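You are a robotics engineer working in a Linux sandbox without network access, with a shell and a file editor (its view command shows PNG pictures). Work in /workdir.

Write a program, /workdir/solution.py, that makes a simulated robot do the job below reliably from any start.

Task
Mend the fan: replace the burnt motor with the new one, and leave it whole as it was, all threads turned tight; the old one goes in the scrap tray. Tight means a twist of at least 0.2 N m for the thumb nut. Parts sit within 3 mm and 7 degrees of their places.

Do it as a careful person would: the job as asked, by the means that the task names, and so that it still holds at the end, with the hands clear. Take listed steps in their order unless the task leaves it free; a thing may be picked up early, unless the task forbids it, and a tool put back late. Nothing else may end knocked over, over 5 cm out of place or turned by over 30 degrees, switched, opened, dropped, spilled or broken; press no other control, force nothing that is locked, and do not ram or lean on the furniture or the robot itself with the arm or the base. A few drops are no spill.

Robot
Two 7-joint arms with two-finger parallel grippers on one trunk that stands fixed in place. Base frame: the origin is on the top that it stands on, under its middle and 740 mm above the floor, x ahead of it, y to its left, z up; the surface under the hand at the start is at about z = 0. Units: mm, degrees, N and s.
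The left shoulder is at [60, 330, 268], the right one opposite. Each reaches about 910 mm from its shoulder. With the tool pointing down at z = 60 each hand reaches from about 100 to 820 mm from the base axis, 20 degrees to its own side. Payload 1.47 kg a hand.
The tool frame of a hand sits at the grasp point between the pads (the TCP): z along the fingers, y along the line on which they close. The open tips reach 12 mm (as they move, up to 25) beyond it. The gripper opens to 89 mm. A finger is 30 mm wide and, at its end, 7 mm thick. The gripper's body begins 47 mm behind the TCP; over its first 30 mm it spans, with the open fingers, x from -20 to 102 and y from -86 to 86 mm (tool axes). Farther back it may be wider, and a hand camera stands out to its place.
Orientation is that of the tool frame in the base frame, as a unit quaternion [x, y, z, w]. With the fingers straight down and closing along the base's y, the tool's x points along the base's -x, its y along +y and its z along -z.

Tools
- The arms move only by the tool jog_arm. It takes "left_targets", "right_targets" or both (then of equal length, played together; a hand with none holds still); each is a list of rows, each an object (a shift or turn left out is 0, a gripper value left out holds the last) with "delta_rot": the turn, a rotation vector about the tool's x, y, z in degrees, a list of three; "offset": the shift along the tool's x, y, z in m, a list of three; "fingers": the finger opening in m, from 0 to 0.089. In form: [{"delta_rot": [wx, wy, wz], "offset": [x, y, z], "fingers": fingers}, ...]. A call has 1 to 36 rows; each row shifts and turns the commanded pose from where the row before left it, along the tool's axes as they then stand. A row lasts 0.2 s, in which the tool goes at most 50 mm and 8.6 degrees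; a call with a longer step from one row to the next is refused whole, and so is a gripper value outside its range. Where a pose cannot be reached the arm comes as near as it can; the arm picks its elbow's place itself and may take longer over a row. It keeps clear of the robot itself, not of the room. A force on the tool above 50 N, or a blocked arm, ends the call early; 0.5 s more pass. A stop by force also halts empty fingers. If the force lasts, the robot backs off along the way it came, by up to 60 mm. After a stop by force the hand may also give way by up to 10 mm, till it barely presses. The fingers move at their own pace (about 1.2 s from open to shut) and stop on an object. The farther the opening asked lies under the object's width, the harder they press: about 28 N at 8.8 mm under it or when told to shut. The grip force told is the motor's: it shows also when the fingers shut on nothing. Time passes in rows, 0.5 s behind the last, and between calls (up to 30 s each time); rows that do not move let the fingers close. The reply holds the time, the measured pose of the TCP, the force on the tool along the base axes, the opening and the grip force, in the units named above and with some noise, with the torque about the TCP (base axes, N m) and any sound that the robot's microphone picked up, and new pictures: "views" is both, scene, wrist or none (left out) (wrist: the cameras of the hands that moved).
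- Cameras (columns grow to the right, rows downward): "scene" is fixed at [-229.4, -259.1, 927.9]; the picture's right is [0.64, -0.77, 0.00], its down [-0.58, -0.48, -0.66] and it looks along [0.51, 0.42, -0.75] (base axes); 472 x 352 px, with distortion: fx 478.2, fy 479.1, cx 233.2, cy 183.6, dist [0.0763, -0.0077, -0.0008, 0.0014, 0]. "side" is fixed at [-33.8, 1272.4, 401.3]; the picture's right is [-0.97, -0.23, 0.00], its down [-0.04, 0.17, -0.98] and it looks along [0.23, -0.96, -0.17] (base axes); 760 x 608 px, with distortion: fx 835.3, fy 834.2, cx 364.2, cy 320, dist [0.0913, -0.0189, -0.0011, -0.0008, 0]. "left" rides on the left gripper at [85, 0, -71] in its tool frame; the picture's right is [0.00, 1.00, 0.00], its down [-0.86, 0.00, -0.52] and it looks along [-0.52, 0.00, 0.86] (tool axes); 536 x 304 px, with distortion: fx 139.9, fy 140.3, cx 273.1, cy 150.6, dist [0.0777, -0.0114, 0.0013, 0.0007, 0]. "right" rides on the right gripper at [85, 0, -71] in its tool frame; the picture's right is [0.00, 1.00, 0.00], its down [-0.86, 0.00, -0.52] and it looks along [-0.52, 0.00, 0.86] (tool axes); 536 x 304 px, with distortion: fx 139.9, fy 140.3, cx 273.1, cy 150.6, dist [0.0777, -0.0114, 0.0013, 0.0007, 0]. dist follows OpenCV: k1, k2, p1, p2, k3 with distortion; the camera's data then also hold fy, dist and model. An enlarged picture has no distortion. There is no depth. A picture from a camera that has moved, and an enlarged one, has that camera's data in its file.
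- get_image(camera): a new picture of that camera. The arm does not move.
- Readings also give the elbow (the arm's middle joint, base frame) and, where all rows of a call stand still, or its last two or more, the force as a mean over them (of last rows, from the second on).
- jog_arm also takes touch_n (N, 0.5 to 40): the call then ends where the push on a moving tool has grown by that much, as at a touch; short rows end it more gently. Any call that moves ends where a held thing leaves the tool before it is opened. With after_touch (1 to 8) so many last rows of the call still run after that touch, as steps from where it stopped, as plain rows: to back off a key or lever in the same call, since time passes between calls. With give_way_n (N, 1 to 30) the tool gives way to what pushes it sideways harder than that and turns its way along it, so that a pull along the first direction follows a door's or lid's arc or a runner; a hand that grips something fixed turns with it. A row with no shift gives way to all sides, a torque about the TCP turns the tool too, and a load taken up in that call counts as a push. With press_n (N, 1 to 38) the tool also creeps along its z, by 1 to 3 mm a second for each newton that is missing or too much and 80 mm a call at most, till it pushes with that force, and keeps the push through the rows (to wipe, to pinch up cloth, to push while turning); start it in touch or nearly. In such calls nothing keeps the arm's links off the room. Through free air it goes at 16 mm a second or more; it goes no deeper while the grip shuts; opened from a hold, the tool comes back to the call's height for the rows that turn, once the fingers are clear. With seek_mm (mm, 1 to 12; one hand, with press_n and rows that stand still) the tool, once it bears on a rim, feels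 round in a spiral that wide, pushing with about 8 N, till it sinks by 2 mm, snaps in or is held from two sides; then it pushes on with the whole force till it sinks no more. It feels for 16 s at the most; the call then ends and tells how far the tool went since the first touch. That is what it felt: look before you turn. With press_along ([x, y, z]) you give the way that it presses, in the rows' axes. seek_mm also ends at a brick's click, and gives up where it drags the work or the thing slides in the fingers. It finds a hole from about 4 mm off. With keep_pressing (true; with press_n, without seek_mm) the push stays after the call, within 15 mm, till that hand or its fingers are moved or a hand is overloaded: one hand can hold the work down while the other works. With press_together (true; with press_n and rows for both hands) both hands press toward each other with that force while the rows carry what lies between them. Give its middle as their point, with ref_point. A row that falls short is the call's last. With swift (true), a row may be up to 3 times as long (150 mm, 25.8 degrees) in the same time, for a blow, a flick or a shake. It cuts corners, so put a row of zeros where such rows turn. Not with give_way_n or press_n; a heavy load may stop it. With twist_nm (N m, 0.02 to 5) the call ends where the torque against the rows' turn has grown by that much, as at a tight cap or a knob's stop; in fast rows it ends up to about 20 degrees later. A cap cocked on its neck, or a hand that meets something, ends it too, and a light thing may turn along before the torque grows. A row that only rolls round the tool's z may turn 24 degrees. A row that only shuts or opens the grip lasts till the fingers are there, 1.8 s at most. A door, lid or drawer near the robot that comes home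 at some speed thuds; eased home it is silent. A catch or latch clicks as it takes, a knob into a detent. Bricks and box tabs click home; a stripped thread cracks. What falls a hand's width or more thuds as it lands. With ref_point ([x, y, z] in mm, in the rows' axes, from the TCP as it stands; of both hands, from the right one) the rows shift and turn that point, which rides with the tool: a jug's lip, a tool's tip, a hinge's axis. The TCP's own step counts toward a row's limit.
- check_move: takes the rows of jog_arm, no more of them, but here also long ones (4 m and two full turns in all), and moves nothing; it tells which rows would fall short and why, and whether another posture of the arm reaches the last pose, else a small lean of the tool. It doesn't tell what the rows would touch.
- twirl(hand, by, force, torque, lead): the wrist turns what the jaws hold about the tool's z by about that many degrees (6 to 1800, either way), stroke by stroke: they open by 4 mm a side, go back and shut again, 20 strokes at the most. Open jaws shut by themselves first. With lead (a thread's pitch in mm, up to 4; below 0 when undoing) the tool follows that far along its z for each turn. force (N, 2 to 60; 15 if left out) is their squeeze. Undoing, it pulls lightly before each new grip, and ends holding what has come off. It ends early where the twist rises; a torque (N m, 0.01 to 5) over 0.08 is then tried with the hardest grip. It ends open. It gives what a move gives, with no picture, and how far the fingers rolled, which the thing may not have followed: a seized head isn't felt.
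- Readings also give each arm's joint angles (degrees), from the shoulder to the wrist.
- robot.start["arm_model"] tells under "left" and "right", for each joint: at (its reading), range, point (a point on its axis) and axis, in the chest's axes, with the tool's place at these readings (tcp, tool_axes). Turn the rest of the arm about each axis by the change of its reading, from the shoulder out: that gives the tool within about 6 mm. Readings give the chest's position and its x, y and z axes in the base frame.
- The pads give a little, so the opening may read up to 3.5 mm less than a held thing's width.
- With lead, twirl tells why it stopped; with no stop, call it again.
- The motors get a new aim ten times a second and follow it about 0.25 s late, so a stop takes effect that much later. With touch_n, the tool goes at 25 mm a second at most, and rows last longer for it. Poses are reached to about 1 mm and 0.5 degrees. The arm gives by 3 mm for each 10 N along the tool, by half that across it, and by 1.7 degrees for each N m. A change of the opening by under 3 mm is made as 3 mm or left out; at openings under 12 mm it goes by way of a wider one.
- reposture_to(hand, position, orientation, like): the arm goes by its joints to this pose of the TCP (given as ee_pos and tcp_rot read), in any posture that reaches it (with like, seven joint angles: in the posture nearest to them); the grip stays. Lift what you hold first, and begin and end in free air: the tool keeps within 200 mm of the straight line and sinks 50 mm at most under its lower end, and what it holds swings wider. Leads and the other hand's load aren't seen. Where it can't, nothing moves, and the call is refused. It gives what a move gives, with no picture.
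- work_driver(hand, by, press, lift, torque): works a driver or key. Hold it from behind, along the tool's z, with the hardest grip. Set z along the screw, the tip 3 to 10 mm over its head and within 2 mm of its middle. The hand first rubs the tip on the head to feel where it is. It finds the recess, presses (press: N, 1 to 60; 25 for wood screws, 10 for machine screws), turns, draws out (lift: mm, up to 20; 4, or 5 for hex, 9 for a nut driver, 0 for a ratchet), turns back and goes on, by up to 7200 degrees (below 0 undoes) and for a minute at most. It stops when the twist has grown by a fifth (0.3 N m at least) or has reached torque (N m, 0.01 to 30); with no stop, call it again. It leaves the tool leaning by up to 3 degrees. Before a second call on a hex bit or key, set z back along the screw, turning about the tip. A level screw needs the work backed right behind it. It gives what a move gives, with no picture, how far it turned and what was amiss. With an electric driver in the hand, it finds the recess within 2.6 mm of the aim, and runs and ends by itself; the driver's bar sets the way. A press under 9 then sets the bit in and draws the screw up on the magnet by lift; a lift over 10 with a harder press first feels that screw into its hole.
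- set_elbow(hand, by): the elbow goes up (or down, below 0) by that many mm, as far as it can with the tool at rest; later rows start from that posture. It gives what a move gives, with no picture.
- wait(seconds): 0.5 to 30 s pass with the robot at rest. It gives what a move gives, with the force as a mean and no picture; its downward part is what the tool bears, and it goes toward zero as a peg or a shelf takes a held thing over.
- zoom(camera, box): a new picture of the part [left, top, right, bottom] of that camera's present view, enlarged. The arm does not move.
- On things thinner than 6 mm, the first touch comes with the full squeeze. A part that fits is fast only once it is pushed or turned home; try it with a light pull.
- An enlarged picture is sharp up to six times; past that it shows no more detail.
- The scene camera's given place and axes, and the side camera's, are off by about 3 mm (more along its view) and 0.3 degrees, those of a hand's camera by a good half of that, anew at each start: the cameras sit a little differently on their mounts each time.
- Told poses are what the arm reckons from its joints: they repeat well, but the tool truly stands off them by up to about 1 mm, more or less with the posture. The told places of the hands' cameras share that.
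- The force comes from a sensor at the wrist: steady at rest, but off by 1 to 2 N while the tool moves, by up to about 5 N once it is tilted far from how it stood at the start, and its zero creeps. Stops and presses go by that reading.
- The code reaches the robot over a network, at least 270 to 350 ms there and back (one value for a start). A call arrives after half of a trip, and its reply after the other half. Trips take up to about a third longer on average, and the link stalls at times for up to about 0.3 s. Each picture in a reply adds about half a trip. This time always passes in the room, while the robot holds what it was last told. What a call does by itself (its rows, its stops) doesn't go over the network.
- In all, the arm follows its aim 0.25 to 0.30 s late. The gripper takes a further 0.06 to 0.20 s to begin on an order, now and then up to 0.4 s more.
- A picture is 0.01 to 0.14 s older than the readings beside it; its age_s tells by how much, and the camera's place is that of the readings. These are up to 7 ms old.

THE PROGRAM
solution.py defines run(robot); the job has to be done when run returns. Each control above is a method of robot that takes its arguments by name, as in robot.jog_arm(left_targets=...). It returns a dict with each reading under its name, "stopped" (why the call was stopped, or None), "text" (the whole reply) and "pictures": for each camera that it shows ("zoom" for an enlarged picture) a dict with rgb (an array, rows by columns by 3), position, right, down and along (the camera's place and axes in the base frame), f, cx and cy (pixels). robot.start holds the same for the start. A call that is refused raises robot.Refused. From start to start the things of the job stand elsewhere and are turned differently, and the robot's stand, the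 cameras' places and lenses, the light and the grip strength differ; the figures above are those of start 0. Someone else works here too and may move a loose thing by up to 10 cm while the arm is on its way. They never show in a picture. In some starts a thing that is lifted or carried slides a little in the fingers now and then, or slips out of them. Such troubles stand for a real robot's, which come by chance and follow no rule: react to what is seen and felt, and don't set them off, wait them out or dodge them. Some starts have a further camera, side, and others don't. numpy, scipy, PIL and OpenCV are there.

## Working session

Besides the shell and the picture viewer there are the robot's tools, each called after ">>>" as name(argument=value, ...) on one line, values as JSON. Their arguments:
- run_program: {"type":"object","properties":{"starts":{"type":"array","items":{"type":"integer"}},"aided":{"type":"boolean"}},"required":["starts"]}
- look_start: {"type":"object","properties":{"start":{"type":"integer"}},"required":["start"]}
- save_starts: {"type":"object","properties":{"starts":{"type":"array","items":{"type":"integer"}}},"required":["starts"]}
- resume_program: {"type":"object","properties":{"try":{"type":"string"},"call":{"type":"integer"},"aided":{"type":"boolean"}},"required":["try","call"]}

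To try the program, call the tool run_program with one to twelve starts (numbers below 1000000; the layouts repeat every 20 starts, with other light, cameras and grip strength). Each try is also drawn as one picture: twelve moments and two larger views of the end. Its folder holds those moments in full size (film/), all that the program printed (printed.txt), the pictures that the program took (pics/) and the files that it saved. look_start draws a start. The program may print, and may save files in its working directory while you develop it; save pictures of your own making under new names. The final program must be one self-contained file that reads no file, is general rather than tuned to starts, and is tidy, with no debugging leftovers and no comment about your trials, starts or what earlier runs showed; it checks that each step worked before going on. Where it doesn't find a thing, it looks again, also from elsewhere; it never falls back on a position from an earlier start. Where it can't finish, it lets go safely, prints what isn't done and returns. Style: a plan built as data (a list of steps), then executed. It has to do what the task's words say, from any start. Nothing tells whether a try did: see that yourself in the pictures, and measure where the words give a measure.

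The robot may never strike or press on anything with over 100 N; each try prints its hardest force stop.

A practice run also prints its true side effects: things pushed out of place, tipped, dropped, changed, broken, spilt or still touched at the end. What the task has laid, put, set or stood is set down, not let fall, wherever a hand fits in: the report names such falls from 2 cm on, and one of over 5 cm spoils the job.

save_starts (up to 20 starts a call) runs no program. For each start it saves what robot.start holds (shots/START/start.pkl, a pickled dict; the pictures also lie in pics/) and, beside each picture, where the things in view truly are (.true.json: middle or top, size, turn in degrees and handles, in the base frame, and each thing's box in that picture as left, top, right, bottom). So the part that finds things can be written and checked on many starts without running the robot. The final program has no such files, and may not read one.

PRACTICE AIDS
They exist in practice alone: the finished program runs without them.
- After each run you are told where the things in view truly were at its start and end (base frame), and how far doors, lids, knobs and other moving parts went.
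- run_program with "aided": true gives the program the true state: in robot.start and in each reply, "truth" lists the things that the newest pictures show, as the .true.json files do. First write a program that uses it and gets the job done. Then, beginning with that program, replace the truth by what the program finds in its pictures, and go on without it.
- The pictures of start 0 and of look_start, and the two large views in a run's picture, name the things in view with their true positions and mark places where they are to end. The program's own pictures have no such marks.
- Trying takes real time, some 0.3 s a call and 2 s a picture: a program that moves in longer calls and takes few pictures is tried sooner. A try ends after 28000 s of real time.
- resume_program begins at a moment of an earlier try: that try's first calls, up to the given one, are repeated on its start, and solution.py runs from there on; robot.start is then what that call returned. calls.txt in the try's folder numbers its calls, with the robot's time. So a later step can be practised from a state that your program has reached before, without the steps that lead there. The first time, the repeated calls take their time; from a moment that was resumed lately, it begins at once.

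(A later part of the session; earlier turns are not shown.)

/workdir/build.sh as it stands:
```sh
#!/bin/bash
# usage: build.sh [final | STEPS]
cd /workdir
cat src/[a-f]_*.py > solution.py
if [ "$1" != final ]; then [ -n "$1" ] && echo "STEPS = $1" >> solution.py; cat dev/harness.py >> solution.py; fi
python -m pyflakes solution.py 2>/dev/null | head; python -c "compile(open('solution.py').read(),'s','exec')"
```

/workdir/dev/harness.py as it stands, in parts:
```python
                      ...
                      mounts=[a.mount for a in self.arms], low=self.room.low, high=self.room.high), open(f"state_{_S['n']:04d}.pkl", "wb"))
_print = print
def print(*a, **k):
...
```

>>> run_program(starts=[0,1,2,5,14,16,17,19], aided=true)

```text
start 0: the program crashed; ended at 15 s after 7 calls; force stops 0; side effects: none; picture: runs/019_start0/film.png
truly, at the start (base frame, mm): new motor middle [321.0, 282.0, 41.0], turned -164.0 degrees; motor bridge middle [180.0, 110.0, 46.0], turned -90.0 degrees; fan wheel middle [181.0, 109.0, 86.0], turned -90.0 degrees; thumb nut middle [180.0, 164.0, 60.0], turned -90.0 degrees; thumb nut middle [180.0, 56.0, 60.0], turned -90.0 degrees; fan guard middle [180.0, 110.0, 112.0], turned -90.0 degrees; burnt motor middle [194.0, 110.0, 47.0], turned -90.0 degrees; leaflet middle [503.0, 170.0, 133.0], turned -97.0 degrees; fan frame middle [180.0, 110.0, 53.0], turned -90.0 degrees
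truly, at the end (base frame, mm): new motor middle [321.0, 282.0, 41.0], turned -164.0 degrees; grommet middle [180.0, 110.0, 45.0], turned -90.0 degrees; motor bridge middle [180.0, 110.0, 46.0], turned -90.0 degrees; fan wheel middle [181.0, 109.0, 86.0], turned -90.0 degrees; thumb nut middle [180.0, 164.0, 60.0], turned -90.0 degrees; thumb nut middle [180.0, 56.0, 60.0], turned -90.0 degrees; fan guard middle [180.0, 110.0, 112.0], turned -90.0 degrees; burnt motor middle [194.0, 110.0, 47.0], turned -90.0 degrees; scrap top [240.0, -250.0, 4.0], turned -90.0 degrees; leaflet middle [503.0, 170.0, 133.0], turned -97.0 degrees; scrap tray middle [240.0, -250.0, 18.0], turned -90.0 degrees
Traceback (most recent call last):
  File "solution.py", line 1443, in run
    job.carry_out(step, names)
    ~~~~~~~~~~~~~^^^^^^^^^^^^^
  File "solution.py", line 1399, in carry_out
    return step(self, *(self.things[name] for name in names))
  File "solution.py", line 1097, in survey
    self.finder.survey(things)
    ~~~~~~~~~~~~~~~~~~^^^^^^^^
  File "solution.py", line 1009, in survey
    missing = [thing for thing in missing if not self.search(self.room.arms, chart, thing)]
                                                 ~~~~~~~~~~~^^^^^^^^^^^^^^^^^^^^^^^^^^^^^^
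  File "solution.py", line 994, in search
    if any(self.confirm(arm, thing, guess, 12)
       ~~~^^^^^^^^^^^^^^^^^^^^^^^^^^^^^^^^^^^^
  File "solution.py", line 994, in <genexpr>
    if any(self.confirm(arm, thing, guess, 12)
           ~~~~~~~~~~~~^^^^^^^^^^^^^^^^^^^^^^^
  File "solution.py", line 976, in confirm
    pose, score = fit(view, shape, guess, [play, play, 0, 0, 0, turn], self.covers(arm, thing))
                  ~~~^^^^^^^^^^^^^^^^^^^^^^^^^^^^^^^^^^^^^^^^^^^^^^^^^^^^^^^^^^^^^^^^^^^^^^^^^^
  File "solution.py", line 1498, in fit
    job = _S["job"]; cands = [t for t in job.things.values() if t.shape is shape]
                                         ^^^^^^^^^^
AttributeError: 'NoneType' object has no attribute 'things'

start 1: the program crashed; ended at 12 s after 7 calls; force stops 0; side effects: none; picture: runs/019_start1/film.png
truly, at the start (base frame, mm): new motor middle [194.0, 308.0, 41.0], turned -5.0 degrees; motor bridge middle [180.0, 160.0, 46.0], turned -90.0 degrees; fan wheel middle [181.0, 159.0, 86.0], turned -90.0 degrees; thumb nut middle [180.0, 214.0, 60.0], turned -90.0 degrees; thumb nut middle [180.0, 106.0, 60.0], turned -90.0 degrees; fan guard middle [180.0, 160.0, 112.0], turned -90.0 degrees; burnt motor middle [194.0, 160.0, 47.0], turned -90.0 degrees; scrap top [240.0, -200.0, 4.0], turned -90.0 degrees; leaflet middle [427.0, 118.0, 133.0], turned -102.0 degrees
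truly, at the end (base frame, mm): new motor middle [194.0, 308.0, 41.0], turned -5.0 degrees; grommet middle [180.0, 160.0, 45.0], turned -90.0 degrees; motor bridge middle [180.0, 160.0, 46.0], turned -90.0 degrees; fan wheel middle [181.0, 159.0, 86.0], turned -90.0 degrees; thumb nut middle [180.0, 214.0, 60.0], turned -90.0 degrees; thumb nut middle [180.0, 106.0, 60.0], turned -90.0 degrees; fan guard middle [180.0, 160.0, 112.0], turned -90.0 degrees; burnt motor middle [194.0, 160.0, 47.0], turned -90.0 degrees; scrap top [240.0, -200.0, 4.0], turned -90.0 degrees; leaflet middle [427.0, 118.0, 133.0], turned -102.0 degrees
Traceback (most recent call last):
  File "solution.py", line 1443, in run
    job.carry_out(step, names)
    ~~~~~~~~~~~~~^^^^^^^^^^^^^
  File "solution.py", line 1399, in carry_out
    return step(self, *(self.things[name] for name in names))
  File "solution.py", line 1097, in survey
    self.finder.survey(things)
    ~~~~~~~~~~~~~~~~~~^^^^^^^^
  File "solution.py", line 1009, in survey
    missing = [thing for thing in missing if not self.search(self.room.arms, chart, thing)]
                                                 ~~~~~~~~~~~^^^^^^^^^^^^^^^^^^^^^^^^^^^^^^
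  File "solution.py", line 994, in search
    if any(self.confirm(arm, thing, guess, 12)
       ~~~^^^^^^^^^^^^^^^^^^^^^^^^^^^^^^^^^^^^
  File "solution.py", line 994, in <genexpr>
    if any(self.confirm(arm, thing, guess, 12)
           ~~~~~~~~~~~~^^^^^^^^^^^^^^^^^^^^^^^
  File "solution.py", line 976, in confirm
    pose, score = fit(view, shape, guess, [play, play, 0, 0, 0, turn], self.covers(arm, thing))
                  ~~~^^^^^^^^^^^^^^^^^^^^^^^^^^^^^^^^^^^^^^^^^^^^^^^^^^^^^^^^^^^^^^^^^^^^^^^^^^
  File "solution.py", line 1498, in fit
    job = _S["job"]; cands = [t for t in job.things.values() if t.shape is shape]
                                         ^^^^^^^^^^
AttributeError: 'NoneType' object has no attribute 'things'

start 2: the program crashed; ended at 13 s after 7 calls; force stops 0; side effects: none; picture: runs/019_start2/film.png
truly, at the start (base frame, mm): new motor middle [26.0, 137.0, 41.0], turned 157.0 degrees; motor bridge middle [180.0, 10.0, 46.0], turned -90.0 degrees; fan wheel middle [181.0, 9.0, 86.0], turned -90.0 degrees; thumb nut middle [180.0, 64.0, 60.0], turned -90.0 degrees; fan guard middle [180.0, 10.0, 112.0], turned -90.0 degrees; burnt motor middle [194.0, 10.0, 47.0], turned -90.0 degrees; scrap top [240.0, -350.0, 4.0], turned -90.0 degrees; leaflet middle [394.0, 52.0, 133.0], turned -92.0 degrees; scrap tray middle [240.0, -350.0, 18.0], turned -90.0 degrees; fan frame middle [180.0, 10.0, 53.0], turned -90.0 degrees
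truly, at the end (base frame, mm): new motor middle [26.0, 137.0, 41.0], turned 157.0 degrees; motor bridge middle [180.0, 10.0, 46.0], turned -90.0 degrees; fan wheel middle [181.0, 9.0, 86.0], turned -90.0 degrees; thumb nut middle [180.0, 64.0, 60.0], turned -90.0 degrees; thumb nut middle [180.0, -44.0, 60.0], turned -90.0 degrees; fan guard middle [180.0, 10.0, 112.0], turned -90.0 degrees; burnt motor middle [194.0, 10.0, 47.0], turned -90.0 degrees; scrap top [240.0, -350.0, 4.0], turned -90.0 degrees; scrap tray middle [240.0, -350.0, 18.0], turned -90.0 degrees; leaflet middle [394.0, 52.0, 133.0], turned -92.0 degrees
Traceback (most recent call last):
  File "solution.py", line 1443, in run
    job.carry_out(step, names)
    ~~~~~~~~~~~~~^^^^^^^^^^^^^
  File "solution.py", line 1399, in carry_out
    return step(self, *(self.things[name] for name in names))
  File "solution.py", line 1097, in survey
    self.finder.survey(things)
    ~~~~~~~~~~~~~~~~~~^^^^^^^^
  File "solution.py", line 1009, in survey
    missing = [thing for thing in missing if not self.search(self.room.arms, chart, thing)]
                                                 ~~~~~~~~~~~^^^^^^^^^^^^^^^^^^^^^^^^^^^^^^
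  File "solution.py", line 994, in search
    if any(self.confirm(arm, thing, guess, 12)
       ~~~^^^^^^^^^^^^^^^^^^^^^^^^^^^^^^^^^^^^
  File "solution.py", line 994, in <genexpr>
    if any(self.confirm(arm, thing, guess, 12)
           ~~~~~~~~~~~~^^^^^^^^^^^^^^^^^^^^^^^
  File "solution.py", line 976, in confirm
    pose, score = fit(view, shape, guess, [play, play, 0, 0, 0, turn], self.covers(arm, thing))
                  ~~~^^^^^^^^^^^^^^^^^^^^^^^^^^^^^^^^^^^^^^^^^^^^^^^^^^^^^^^^^^^^^^^^^^^^^^^^^^
  File "solution.py", line 1498, in fit
    job = _S["job"]; cands = [t for t in job.things.values() if t.shape is shape]
                                         ^^^^^^^^^^
AttributeError: 'NoneType' object has no attribute 'things'

start 5: the program crashed; ended at 12 s after 7 calls; force stops 0; side effects: none; picture: runs/019_start5/film.png
truly, at the start (base frame, mm): new motor middle [189.0, 411.0, 41.0], turned -147.0 degrees; grommet middle [180.0, 160.0, 45.0], turned -90.0 degrees; motor bridge middle [180.0, 160.0, 46.0], turned -90.0 degrees; fan wheel middle [181.0, 159.0, 86.0], turned -90.0 degrees; thumb nut middle [180.0, 214.0, 60.0], turned -90.0 degrees; thumb nut middle [180.0, 106.0, 60.0], turned -90.0 degrees; fan guard middle [180.0, 160.0, 112.0], turned -90.0 degrees; burnt motor middle [194.0, 160.0, 47.0], turned -90.0 degrees; scrap top [240.0, -200.0, 4.0], turned -90.0 degrees; leaflet middle [436.0, 35.0, 133.0], turned -91.0 degrees; fan frame middle [180.0, 160.0, 53.0], turned -90.0 degrees; scrap tray middle [240.0, -200.0, 18.0], turned -90.0 degrees
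truly, at the end (base frame, mm): new motor middle [189.0, 411.0, 41.0], turned -147.0 degrees; grommet middle [180.0, 160.0, 45.0], turned -90.0 degrees; motor bridge middle [180.0, 160.0, 46.0], turned -90.0 degrees; fan wheel middle [181.0, 159.0, 86.0], turned -90.0 degrees; thumb nut middle [180.0, 214.0, 60.0], turned -90.0 degrees; thumb nut middle [180.0, 106.0, 60.0], turned -90.0 degrees; fan guard middle [180.0, 160.0, 112.0], turned -90.0 degrees; burnt motor middle [194.0, 160.0, 47.0], turned -90.0 degrees; scrap top [240.0, -200.0, 4.0], turned -90.0 degrees
Traceback (most recent call last):
  File "solution.py", line 1443, in run
    job.carry_out(step, names)
    ~~~~~~~~~~~~~^^^^^^^^^^^^^
  File "solution.py", line 1399, in carry_out
    return step(self, *(self.things[name] for name in names))
  File "solution.py", line 1097, in survey
    self.finder.survey(things)
    ~~~~~~~~~~~~~~~~~~^^^^^^^^
  File "solution.py", line 1009, in survey
    missing = [thing for thing in missing if not self.search(self.room.arms, chart, thing)]
                                                 ~~~~~~~~~~~^^^^^^^^^^^^^^^^^^^^^^^^^^^^^^
  File "solution.py", line 994, in search
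    if any(self.confirm(arm, thing, guess, 12)
       ~~~^^^^^^^^^^^^^^^^^^^^^^^^^^^^^^^^^^^^
  File "solution.py", line 994, in <genexpr>
    if any(self.confirm(arm, thing, guess, 12)
           ~~~~~~~~~~~~^^^^^^^^^^^^^^^^^^^^^^^
  File "solution.py", line 976, in confirm
    pose, score = fit(view, shape, guess, [play, play, 0, 0, 0, turn], self.covers(arm, thing))
                  ~~~^^^^^^^^^^^^^^^^^^^^^^^^^^^^^^^^^^^^^^^^^^^^^^^^^^^^^^^^^^^^^^^^^^^^^^^^^^
  File "solution.py", line 1498, in fit
    job = _S["job"]; cands = [t for t in job.things.values() if t.shape is shape]
                                         ^^^^^^^^^^
AttributeError: 'NoneType' object has no attribute 'things'

start 14: the program crashed; ended at 12 s after 7 calls; force stops 0; side effects: none; picture: runs/019_start14/film.png
truly, at the start (base frame, mm): new motor middle [72.0, 138.0, 41.0], turned -161.0 degrees; grommet middle [180.0, -140.0, 45.0], turned -90.0 degrees; motor bridge middle [180.0, -140.0, 46.0], turned -90.0 degrees; fan wheel middle [181.0, -141.0, 86.0], turned -90.0 degrees; thumb nut middle [180.0, -86.0, 60.0], turned -90.0 degrees; thumb nut middle [180.0, -194.0, 60.0], turned -90.0 degrees; fan guard middle [180.0, -140.0, 112.0], turned -90.0 degrees; burnt motor middle [194.0, -140.0, 47.0], turned -90.0 degrees; scrap top [240.0, -500.0, 4.0], turned -90.0 degrees; leaflet middle [435.0, -94.0, 133.0], turned -102.0 degrees; scrap tray middle [240.0, -500.0, 18.0], turned -90.0 degrees; fan frame middle [180.0, -140.0, 53.0], turned -90.0 degrees
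truly, at the end (base frame, mm): new motor middle [72.0, 138.0, 41.0], turned -161.0 degrees; grommet middle [180.0, -140.0, 45.0], turned -90.0 degrees; motor bridge middle [180.0, -140.0, 46.0], turned -90.0 degrees; fan wheel middle [181.0, -141.0, 86.0], turned -90.0 degrees; thumb nut middle [180.0, -86.0, 60.0], turned -90.0 degrees; thumb nut middle [180.0, -194.0, 60.0], turned -90.0 degrees; fan guard middle [180.0, -140.0, 112.0], turned -90.0 degrees; burnt motor middle [194.0, -140.0, 47.0], turned -90.0 degrees; scrap top [240.0, -500.0, 4.0], turned -90.0 degrees; leaflet middle [435.0, -94.0, 133.0], turned -102.0 degrees; scrap tray middle [240.0, -500.0, 18.0], turned -90.0 degrees
Traceback (most recent call last):
  File "solution.py", line 1443, in run
    job.carry_out(step, names)
    ~~~~~~~~~~~~~^^^^^^^^^^^^^
  File "solution.py", line 1399, in carry_out
    return step(self, *(self.things[name] for name in names))
  File "solution.py", line 1097, in survey
    self.finder.survey(things)
    ~~~~~~~~~~~~~~~~~~^^^^^^^^
  File "solution.py", line 1009, in survey
    missing = [thing for thing in missing if not self.search(self.room.arms, chart, thing)]
                                                 ~~~~~~~~~~~^^^^^^^^^^^^^^^^^^^^^^^^^^^^^^
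  File "solution.py", line 994, in search
    if any(self.confirm(arm, thing, guess, 12)
       ~~~^^^^^^^^^^^^^^^^^^^^^^^^^^^^^^^^^^^^
  File "solution.py", line 994, in <genexpr>
    if any(self.confirm(arm, thing, guess, 12)
           ~~~~~~~~~~~~^^^^^^^^^^^^^^^^^^^^^^^
  File "solution.py", line 976, in confirm
    pose, score = fit(view, shape, guess, [play, play, 0, 0, 0, turn], self.covers(arm, thing))
                  ~~~^^^^^^^^^^^^^^^^^^^^^^^^^^^^^^^^^^^^^^^^^^^^^^^^^^^^^^^^^^^^^^^^^^^^^^^^^^
  File "solution.py", line 1498, in fit
    job = _S["job"]; cands = [t for t in job.things.values() if t.shape is shape]
                                         ^^^^^^^^^^
AttributeError: 'NoneType' object has no attribute 'things'

start 16: the program crashed; ended at 13 s after 7 calls; force stops 0; side effects: none; picture: runs/019_start16/film.png
truly, at the start (base frame, mm): new motor middle [295.0, 269.0, 41.0], turned -140.0 degrees; grommet middle [180.0, 110.0, 45.0], turned -90.0 degrees; motor bridge middle [180.0, 110.0, 46.0], turned -90.0 degrees; fan wheel middle [181.0, 109.0, 86.0], turned -90.0 degrees; thumb nut middle [180.0, 164.0, 60.0], turned -90.0 degrees; thumb nut middle [180.0, 56.0, 60.0], turned -90.0 degrees; fan guard middle [180.0, 110.0, 112.0], turned -90.0 degrees; burnt motor middle [194.0, 110.0, 47.0], turned -90.0 degrees; scrap top [240.0, -250.0, 4.0], turned -90.0 degrees; leaflet middle [518.0, 142.0, 133.0], turned -87.0 degrees; fan frame middle [180.0, 110.0, 53.0], turned -90.0 degrees
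truly, at the end (base frame, mm): new motor middle [295.0, 269.0, 41.0], turned -140.0 degrees; grommet middle [180.0, 110.0, 45.0], turned -90.0 degrees; motor bridge middle [180.0, 110.0, 46.0], turned -90.0 degrees; fan wheel middle [181.0, 109.0, 86.0], turned -90.0 degrees; thumb nut middle [180.0, 164.0, 60.0], turned -90.0 degrees; thumb nut middle [180.0, 56.0, 60.0], turned -90.0 degrees; fan guard middle [180.0, 110.0, 112.0], turned -90.0 degrees; burnt motor middle [194.0, 110.0, 47.0], turned -90.0 degrees; scrap top [240.0, -250.0, 4.0], turned -90.0 degrees; leaflet middle [518.0, 142.0, 133.0], turned -87.0 degrees; scrap tray middle [240.0, -250.0, 18.0], turned -90.0 degrees
Traceback (most recent call last):
  File "solution.py", line 1443, in run
    job.carry_out(step, names)
    ~~~~~~~~~~~~~^^^^^^^^^^^^^
  File "solution.py", line 1399, in carry_out
    return step(self, *(self.things[name] for name in names))
  File "solution.py", line 1097, in survey
    self.finder.survey(things)
    ~~~~~~~~~~~~~~~~~~^^^^^^^^
  File "solution.py", line 1009, in survey
    missing = [thing for thing in missing if not self.search(self.room.arms, chart, thing)]
                                                 ~~~~~~~~~~~^^^^^^^^^^^^^^^^^^^^^^^^^^^^^^
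  File "solution.py", line 994, in search
    if any(self.confirm(arm, thing, guess, 12)
       ~~~^^^^^^^^^^^^^^^^^^^^^^^^^^^^^^^^^^^^
  File "solution.py", line 994, in <genexpr>
    if any(self.confirm(arm, thing, guess, 12)
           ~~~~~~~~~~~~^^^^^^^^^^^^^^^^^^^^^^^
  File "solution.py", line 976, in confirm
    pose, score = fit(view, shape, guess, [play, play, 0, 0, 0, turn], self.covers(arm, thing))
                  ~~~^^^^^^^^^^^^^^^^^^^^^^^^^^^^^^^^^^^^^^^^^^^^^^^^^^^^^^^^^^^^^^^^^^^^^^^^^^
  File "solution.py", line 1498, in fit
    job = _S["job"]; cands = [t for t in job.things.values() if t.shape is shape]
                                         ^^^^^^^^^^
AttributeError: 'NoneType' object has no attribute 'things'

start 17: the program crashed; ended at 12 s after 7 calls; force stops 0; side effects: none; picture: runs/019_start17/film.png
truly, at the start (base frame, mm): new motor middle [193.0, 243.0, 41.0], turned 66.0 degrees; grommet middle [180.0, 10.0, 45.0], turned -90.0 degrees; motor bridge middle [180.0, 10.0, 46.0], turned -90.0 degrees; fan wheel middle [181.0, 9.0, 86.0], turned -90.0 degrees; thumb nut middle [180.0, 64.0, 60.0], turned -90.0 degrees; thumb nut middle [180.0, -44.0, 60.0], turned -90.0 degrees; fan guard middle [180.0, 10.0, 112.0], turned -90.0 degrees; burnt motor middle [194.0, 10.0, 47.0], turned -90.0 degrees; scrap top [240.0, -350.0, 4.0], turned -90.0 degrees; leaflet middle [437.0, -81.0, 133.0], turned -92.0 degrees; fan frame middle [180.0, 10.0, 53.0], turned -90.0 degrees; scrap tray middle [240.0, -350.0, 18.0], turned -90.0 degrees
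truly, at the end (base frame, mm): new motor middle [193.0, 243.0, 41.0], turned 66.0 degrees; grommet middle [180.0, 10.0, 45.0], turned -90.0 degrees; motor bridge middle [180.0, 10.0, 46.0], turned -90.0 degrees; fan wheel middle [181.0, 9.0, 86.0], turned -90.0 degrees; thumb nut middle [180.0, 64.0, 60.0], turned -90.0 degrees; thumb nut middle [180.0, -44.0, 60.0], turned -90.0 degrees; fan guard middle [180.0, 10.0, 112.0], turned -90.0 degrees; burnt motor middle [194.0, 10.0, 47.0], turned -90.0 degrees; scrap top [240.0, -350.0, 4.0], turned -90.0 degrees; scrap tray middle [240.0, -350.0, 18.0], turned -90.0 degrees; leaflet middle [437.0, -81.0, 133.0], turned -92.0 degrees
Traceback (most recent call last):
  File "solution.py", line 1443, in run
    job.carry_out(step, names)
    ~~~~~~~~~~~~~^^^^^^^^^^^^^
  File "solution.py", line 1399, in carry_out
    return step(self, *(self.things[name] for name in names))
  File "solution.py", line 1097, in survey
    self.finder.survey(things)
    ~~~~~~~~~~~~~~~~~~^^^^^^^^
  File "solution.py", line 1009, in survey
    missing = [thing for thing in missing if not self.search(self.room.arms, chart, thing)]
                                                 ~~~~~~~~~~~^^^^^^^^^^^^^^^^^^^^^^^^^^^^^^
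  File "solution.py", line 994, in search
    if any(self.confirm(arm, thing, guess, 12)
       ~~~^^^^^^^^^^^^^^^^^^^^^^^^^^^^^^^^^^^^
  File "solution.py", line 994, in <genexpr>
    if any(self.confirm(arm, thing, guess, 12)
           ~~~~~~~~~~~~^^^^^^^^^^^^^^^^^^^^^^^
  File "solution.py", line 976, in confirm
    pose, score = fit(view, shape, guess, [play, play, 0, 0, 0, turn], self.covers(arm, thing))
                  ~~~^^^^^^^^^^^^^^^^^^^^^^^^^^^^^^^^^^^^^^^^^^^^^^^^^^^^^^^^^^^^^^^^^^^^^^^^^^
  File "solution.py", line 1498, in fit
    job = _S["job"]; cands = [t for t in job.things.values() if t.shape is shape]
                                         ^^^^^^^^^^
AttributeError: 'NoneType' object has no attribute 'things'

start 19: the program crashed; ended at 13 s after 7 calls; force stops 0; side effects: none; picture: runs/019_start19/film.png
truly, at the start (base frame, mm): new motor middle [144.0, 159.0, 41.0], turned -75.0 degrees; grommet middle [180.0, -40.0, 45.0], turned -90.0 degrees; motor bridge middle [180.0, -40.0, 46.0], turned -90.0 degrees; fan wheel middle [181.0, -41.0, 86.0], turned -90.0 degrees; thumb nut middle [180.0, 14.0, 60.0], turned -90.0 degrees; thumb nut middle [180.0, -94.0, 60.0], turned -90.0 degrees; fan guard middle [180.0, -40.0, 112.0], turned -90.0 degrees; burnt motor middle [193.0, -40.0, 47.0], turned -90.0 degrees; scrap top [240.0, -400.0, 4.0], turned -90.0 degrees; leaflet middle [398.0, 3.0, 133.0], turned -92.0 degrees; scrap tray middle [240.0, -400.0, 18.0], turned -90.0 degrees; fan frame middle [180.0, -40.0, 53.0], turned -90.0 degrees
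truly, at the end (base frame, mm): new motor middle [144.0, 159.0, 41.0], turned -75.0 degrees; grommet middle [180.0, -40.0, 45.0], turned -90.0 degrees; motor bridge middle [180.0, -40.0, 46.0], turned -90.0 degrees; fan wheel middle [181.0, -41.0, 86.0], turned -90.0 degrees; thumb nut middle [180.0, 14.0, 60.0], turned -90.0 degrees; thumb nut middle [180.0, -94.0, 60.0], turned -90.0 degrees; fan guard middle [180.0, -40.0, 112.0], turned -90.0 degrees; burnt motor middle [193.0, -40.0, 47.0], turned -90.0 degrees; scrap top [240.0, -400.0, 4.0], turned -90.0 degrees; scrap tray middle [240.0, -400.0, 18.0], turned -90.0 degrees
Traceback (most recent call last):
  File "solution.py", line 1443, in run
    job.carry_out(step, names)
    ~~~~~~~~~~~~~^^^^^^^^^^^^^
  File "solution.py", line 1399, in carry_out
    return step(self, *(self.things[name] for name in names))
  File "solution.py", line 1097, in survey
    self.finder.survey(things)
    ~~~~~~~~~~~~~~~~~~^^^^^^^^
  File "solution.py", line 1009, in survey
    missing = [thing for thing in missing if not self.search(self.room.arms, chart, thing)]
                                                 ~~~~~~~~~~~^^^^^^^^^^^^^^^^^^^^^^^^^^^^^^
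  File "solution.py", line 994, in search
    if any(self.confirm(arm, thing, guess, 12)
       ~~~^^^^^^^^^^^^^^^^^^^^^^^^^^^^^^^^^^^^
  File "solution.py", line 994, in <genexpr>
    if any(self.confirm(arm, thing, guess, 12)
           ~~~~~~~~~~~~^^^^^^^^^^^^^^^^^^^^^^^
  File "solution.py", line 976, in confirm
    pose, score = fit(view, shape, guess, [play, play, 0, 0, 0, turn], self.covers(arm, thing))
                  ~~~^^^^^^^^^^^^^^^^^^^^^^^^^^^^^^^^^^^^^^^^^^^^^^^^^^^^^^^^^^^^^^^^^^^^^^^^^^
  File "solution.py", line 1498, in fit
    job = _S["job"]; cands = [t for t in job.things.values() if t.shape is shape]
                                         ^^^^^^^^^^
AttributeError: 'NoneType' object has no attribute 'things'
```

```bash
cd /workdir && sed -i 's/^_print = print$/Job.carry_out = _carried\n_print = print/' dev/harness.py && cat runs/019_start0/log.txt; ls runs/019_start0; cat dev/base.py; cat dev/dry.py | head -120; ./build.sh 6
```

```text
  [1] t=1 l jog_3  p=[424.5 438.  380. ] y180 l0.2 F=[-0.1  0.2  0.2] w=88.9 g=0.1 j=[-40 -19  18 110   6  88 158]  left joints allow a turn about the tool's z of: [350.0, -20.0]
  [2] t=4 r jog_2  p=[462.7 -11.7 378.5] y180 l0.0 F=[0.1 0.  0.1] w=88.9 g=0.1 j=[  28    8   11   82   -2   90 -140]  right joints allow a turn about the tool's z of: [320.0, -30.0]
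  [3] t=8 l repo  p=[427.4 375.2 379.6] y11 l0.3 F=[-0.1  0.   0. ] w=88.9 g=0.0 j=[-24 -21  14 112   5  88  -1]  
  [4] t=12 r repo  p=[ 427.3 -374.7  380.4] y-11 l0.3 F=[0.1 0.  0.1] w=88.9 g=0.1 j=[ -7 -20   0 112   0  88   4]  
    search ['LEAFLET'] [(0.79, [506.0, 172.0], -6), (0.66, [227.0, -632.0], -90), (0.63, [257.0, 856.0], 90)]
    search ['FRAME'] [(0.77, [182.0, 115.0], 0), (0.77, [227.0, -245.0], 0), (0.5, [503.0, 43.0], 81)]
calls.txt
film
film.png
log.txt
pics
printed.txt
solution.py
import pickle, sys, glob, time, json, os
for f in sorted(glob.glob('/workdir/src/[a-f]_*.py')): exec(compile(open(f).read(), f, 'exec'))
np.set_printoptions(precision=2, suppress=True, linewidth=200)
_src=open('/workdir/dev/dims.py').read()
exec(_src[_src.index('def L(n)'):])
def start_of(s): return pickle.load(open(f'/workdir/shots/{s}/start.pkl','rb'))
def truth_of(s):
    out={}
    for f in glob.glob(f'/workdir/shots/{s}/pics/*.true.json'):
        d=json.load(open(f))
        for t in (d if isinstance(d,list) else d['things']): out.setdefault(t['name'],t)
    return out
import os; os.environ['OMP_NUM_THREADS']=os.environ['OPENBLAS_NUM_THREADS']='1'
exec(open('/workdir/dev/base.py').read())
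V=int(os.environ.get('V',0)); JIT=int(os.environ.get('JIT',0))
class Fake:
    class Refused(Exception): pass
    def __init__(s,n):
        s.start=start_of(n); s.n=n; s.t=0; s.log=[]
    def reply(s,arm,j,pose,stopped=None,**kw):
        lim=np.minimum(j-arm.limits[:,0],arm.limits[:,1]-j).min()
        if lim<0: s.log.append(f'LIMIT {arm.side} {j.round()}')
        r={arm.side+'_joint angles':j,arm.side+'_ee_pos':pose.t,arm.side+'_tcp_rot':Rotation.from_matrix(pose.R).as_quat(),'stopped':stopped,'text':'heard'}
        r.update({arm.side+'_'+k:v for k,v in kw.items()}); return r
    def arm(s,side): return s.job.arms[side=='right']
    def reposture_to(s,hand,position,orientation,like):
        a=s.arm(hand); p=Pose(position,Rotation.from_quat(orientation).as_matrix()); j,ok=a.solve(np.array([like]),p); s.t+=3
        if V>1: print('     swing',hand,p.t.round(),j[0].round())
        return s.reply(a,j[0],p)
    def check_move(s,**k): return {'text':'every row is in reach','stopped':None}
    def twirl(s,hand,by,**k):
        a=s.arm(hand); s.t+=165
        if by<0: return s.reply(a,a.joints,a.pose,'come off',grip_width=24.8,gripper_force=28)
        return s.reply(a,a.joints,a.pose.raised(-8),'twist',grip_width=37,gripper_force=0)
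    def jog_arm(s,left_targets=None,right_targets=None,touch_n=None):
        a=s.arm('left' if left_targets else 'right'); p=a.pose; j=a.joints[None]; kw={}; stopped=None; s.t+=.8
        for row in left_targets or right_targets:
            s.t+=.2
            q=p*Pose(np.array(row.get('offset',[0,0,0]))*1000,spin(*row.get('delta_rot',[0,0,0])))
            if 'fingers' in row:
                w=row['fingers']*1000; part=s.part
                if w<20 and part is not None and a.pose.t[2]<150 and a.pose.lean>155: kw=dict(grip_width=part.handling.width,gripper_force=28)
                else: kw=dict(grip_width=w,gripper_force=0)
            if touch_n:
                if a.load and q.t[2]<p.t[2]:
                    c=q*a.grip; seat=s.job.room.seat(a.load)
                    z=seat.t[2]+{NUT:8}.get(a.load.shape,0) if np.linalg.norm((c.t-seat.t)[:2])<5 else 4 if a.load.name=='burnt motor' else 0
                    if c.t[2]<z: stopped='as much as was asked'
                elif a.load and s.step=='snap_on' and np.linalg.norm((q*a.grip).t-s.job.room.seat(a.load).t)<5: stopped='as much as was asked'
                elif a.way_back and min(q([15,0,24])[2],q([-15,0,24])[2])<6: stopped='as much as was asked'
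            if stopped: break
            p=q; j,ok=a.solve(j,p)
            if not ok[0]: s.log.append('UNREACHED')
        return s.reply(a,j[0],p,stopped,**kw)
Arm.push=lambda s,*a,**k: True
LAY=[(110,321,282,-164,503,170),(160,194,308,-5,427,118),(10,26,137,157,394,52),(-40,230,105,-1,481,-110),(110,351,236,178,511,83),(160,189,411,-147,436,35),(-40,176,150,-78,510,-62),(60,270,242,0,474,20),(10,228,210,-152,462,13),(60,323,91,-40,518,110),(60,251,367,78,459,63),(60,184,297,63,425,45),(60,311,303,70,472,20),(60,212,359,145,471,82),(-140,72,138,-161,435,-94),(60,245,206,-64,473,-67),(110,295,269,-140,518,142),(10,193,243,66,437,-81),(10,59,213,-141,493,-66),(-40,144,159,-75,398,3)]
def setup(n):
    T=truth_of(n); P={'truth':list(T.values())}
    yf,mx,my,ma,lx,ly=LAY[n]
    poses={'frame':upright(180,yf),'leaflet':truth_pose(P,'leaflet'),'new motor':upright(mx,my,0,ma+90)*Pose([-14,0,0])}
    poses['tray']=upright(240,yf-360)
    if JIT:
        rng=np.random.default_rng(n+1000*JIT)
        for _ in range(200):
            a=rng.uniform(0,6.3); p=upright(*(poses['new motor'].t[:2]+rng.uniform(30,100)*np.array([np.cos(a),np.sin(a)])),0,rng.uniform(0,360))
            if p.t[0]>0 and gap([(NEW_MOTOR,p)],[(FRAME,poses['frame']),(LEAFLET,poses['leaflet']),(MAST,Pose()),(COLUMNS,Pose())],40)>=30: poses['new motor']=p; break
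    return poses,yf
def dry(n):
    poses,yf=setup(n); robot=Fake(n); job=Job(robot); robot.job=job; room=job.room; F=job.finder
    def survey(missing):
        for arm in room.arms: room.rest(arm)
        room.low[1]=min(room.low[1],yf-640); room.high=np.maximum(room.high,[625,yf+655])
        for t in missing: room.note(t,poses[t.name])
    F.survey=survey; F.check=lambda *a: None; F.check_grip=lambda a: None; F.sits=lambda *a: True
    class C:
        lookup=Chart.lookup; low=np.array([-100,-800]); cell=3; grid=np.stack(np.meshgrid(np.arange(-100,700,3.),np.arange(-800,900,3.),indexing='ij'),-1)
        def layer(s,*a):
            g=s.grid; m=((g[...,0]>-65)&(g[...,0]<625)&(g[...,1]>yf-640)&(g[...,1]<yf+655)).astype(np.uint8)
            for sh,p in room.bodies()+[(MAST,Pose())]:
                cv2.fillConvexPoly(m,cv2.convexHull(np.int32((p(sh.points)[:,:2]-[-100,-800])/3)[:,::-1].copy()),0)
            for y in (-330,330): cv2.circle(m,((y+800)//3,160//3),25,0,-1)
            return m
    F.overlook=lambda: C()
    global fit,calibrate
    fit=lambda v,sh,g,*a,**k:(g,.9); calibrate=lambda v,sh,p:(np.zeros(6),p); Arm.look=lambda *a,**k:None
    out=[]; t0=time.time(); bh=room.best_hold
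    def best_hold(part):
        a,w,fl=bh(part); out.append(f'hold:{a.side[0]}{"F"*fl}({w[0].t[0]:.0f},{w[0].t[1]:.0f},{np.degrees(np.arctan2(w[0].R[1,0],w[0].R[0,0])):.0f},{180-w[0].lean:.0f})'); return a,w,fl
    room.best_hold=best_hold
    for step,*names in PLAN:
        robot.step=step.__name__; robot.part=job.things[names[0]] if names and job.things[names[0]].handling else None
        t1=time.time()
        try: job.carry_out(step,names)
        except Trouble as e: out.append(f'FAIL {step.__name__} {names} {e}'); break
        if robot.part and job.working and step is not Job.note_yaw:
            a=job.working[0]; p=robot.part
            out.append(f"{p.name.split()[0][:4]}:{a.side[0]}{'F' if a.flipped else ''}"+(f"({p.pose.t[0]:.0f},{p.pose.t[1]:.0f})" if p.place!='fan' else ''))
        if V: print('  ',step.__name__,names,out[-1:],round(time.time()-t1,1))
    print(n,f'yf={yf:.0f} motor={poses["new motor"].t[:2].round()} sim={robot.t:.0f} cpu={time.time()-t0:.0f}',' '.join(out),sorted(set(robot.log))[:4],flush=True)
if __name__=='__main__':
    for n in map(int,sys.argv[1:]): dry(n)
```

>>> run_program(starts=[0,14], aided=true)

```text
start 0: the program ran to its end; ended at 124 s after 79 calls; force stops 0; side effects: ef guard is still touched; picture: runs/020_start0/film.png
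truly, at the start (base frame, mm): new motor middle [321.0, 282.0, 41.0], turned -164.0 degrees; motor bridge middle [180.0, 110.0, 46.0], turned -90.0 degrees; fan wheel middle [181.0, 109.0, 86.0], turned -90.0 degrees; thumb nut middle [180.0, 164.0, 60.0], turned -90.0 degrees; thumb nut middle [180.0, 56.0, 60.0], turned -90.0 degrees; fan guard middle [180.0, 110.0, 112.0], turned -90.0 degrees; burnt motor middle [194.0, 110.0, 47.0], turned -90.0 degrees; leaflet middle [503.0, 170.0, 133.0], turned -97.0 degrees; fan frame middle [180.0, 110.0, 53.0], turned -90.0 degrees
truly, at the end (base frame, mm): new motor middle [321.0, 282.0, 41.0], turned -164.0 degrees; motor bridge middle [180.0, 111.0, 46.0], turned -90.0 degrees; fan wheel middle [180.0, 110.0, 86.0], turned -90.0 degrees; thumb nut middle [179.0, 165.0, 60.0], turned -90.0 degrees; thumb nut middle [180.0, 57.0, 60.0], turned -90.0 degrees; fan guard middle [323.0, 589.0, 355.0], turned 95.0 degrees; burnt motor middle [193.0, 111.0, 47.0], turned -90.0 degrees; scrap top [240.0, -250.0, 4.0], turned -90.0 degrees; scrap tray middle [240.0, -250.0, 18.0], turned -90.0 degrees
Beginning a step again: the guard cannot be brought to its place
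Beginning a step again: the guard cannot be brought to its place
Beginning a step again: the guard cannot be brought to its place
Beginning a step again: the guard cannot be brought to its place
Beginning a step again: the guard cannot be brought to its place
Beginning a step again: the guard cannot be brought to its place
Giving up: the guard cannot be brought to its place
While drawing back: the guard cannot be brought to its place
Not done: take off guard; note yaw wheel; take off wheel; note layout burnt motor, bridge, first nut, second nut

start 14: the program ran to its end; ended at 209 s after 127 calls; force stops 0; side effects: none; picture: runs/020_start14/film.png
truly, at the start (base frame, mm): new motor middle [72.0, 138.0, 41.0], turned -161.0 degrees; grommet middle [180.0, -140.0, 45.0], turned -90.0 degrees; motor bridge middle [180.0, -140.0, 46.0], turned -90.0 degrees; fan wheel middle [181.0, -141.0, 86.0], turned -90.0 degrees; thumb nut middle [180.0, -86.0, 60.0], turned -90.0 degrees; thumb nut middle [180.0, -194.0, 60.0], turned -90.0 degrees; fan guard middle [180.0, -140.0, 112.0], turned -90.0 degrees; burnt motor middle [194.0, -140.0, 47.0], turned -90.0 degrees; scrap top [240.0, -500.0, 4.0], turned -90.0 degrees; leaflet middle [435.0, -94.0, 133.0], turned -102.0 degrees; scrap tray middle [240.0, -500.0, 18.0], turned -90.0 degrees; fan frame middle [180.0, -140.0, 53.0], turned -90.0 degrees
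truly, at the end (base frame, mm): new motor middle [72.0, 138.0, 41.0], turned -161.0 degrees; grommet middle [179.0, -141.0, 45.0], turned -91.0 degrees; motor bridge middle [179.0, -142.0, 46.0], turned -90.0 degrees; fan wheel middle [175.0, 39.0, 16.0], turned 1.0 degrees; thumb nut middle [180.0, -88.0, 60.0], turned -90.0 degrees; thumb nut middle [179.0, -196.0, 60.0], turned -90.0 degrees; fan guard middle [278.0, 250.0, 14.0], turned 90.0 degrees; burnt motor middle [193.0, -141.0, 47.0], turned -91.0 degrees; scrap top [240.0, -500.0, 4.0], turned -90.0 degrees; fan frame middle [179.0, -142.0, 53.0], turned -90.0 degrees; leaflet middle [435.0, -94.0, 133.0], turned -102.0 degrees; scrap tray middle [240.0, -500.0, 18.0], turned -90.0 degrees
The fan is mended.
```

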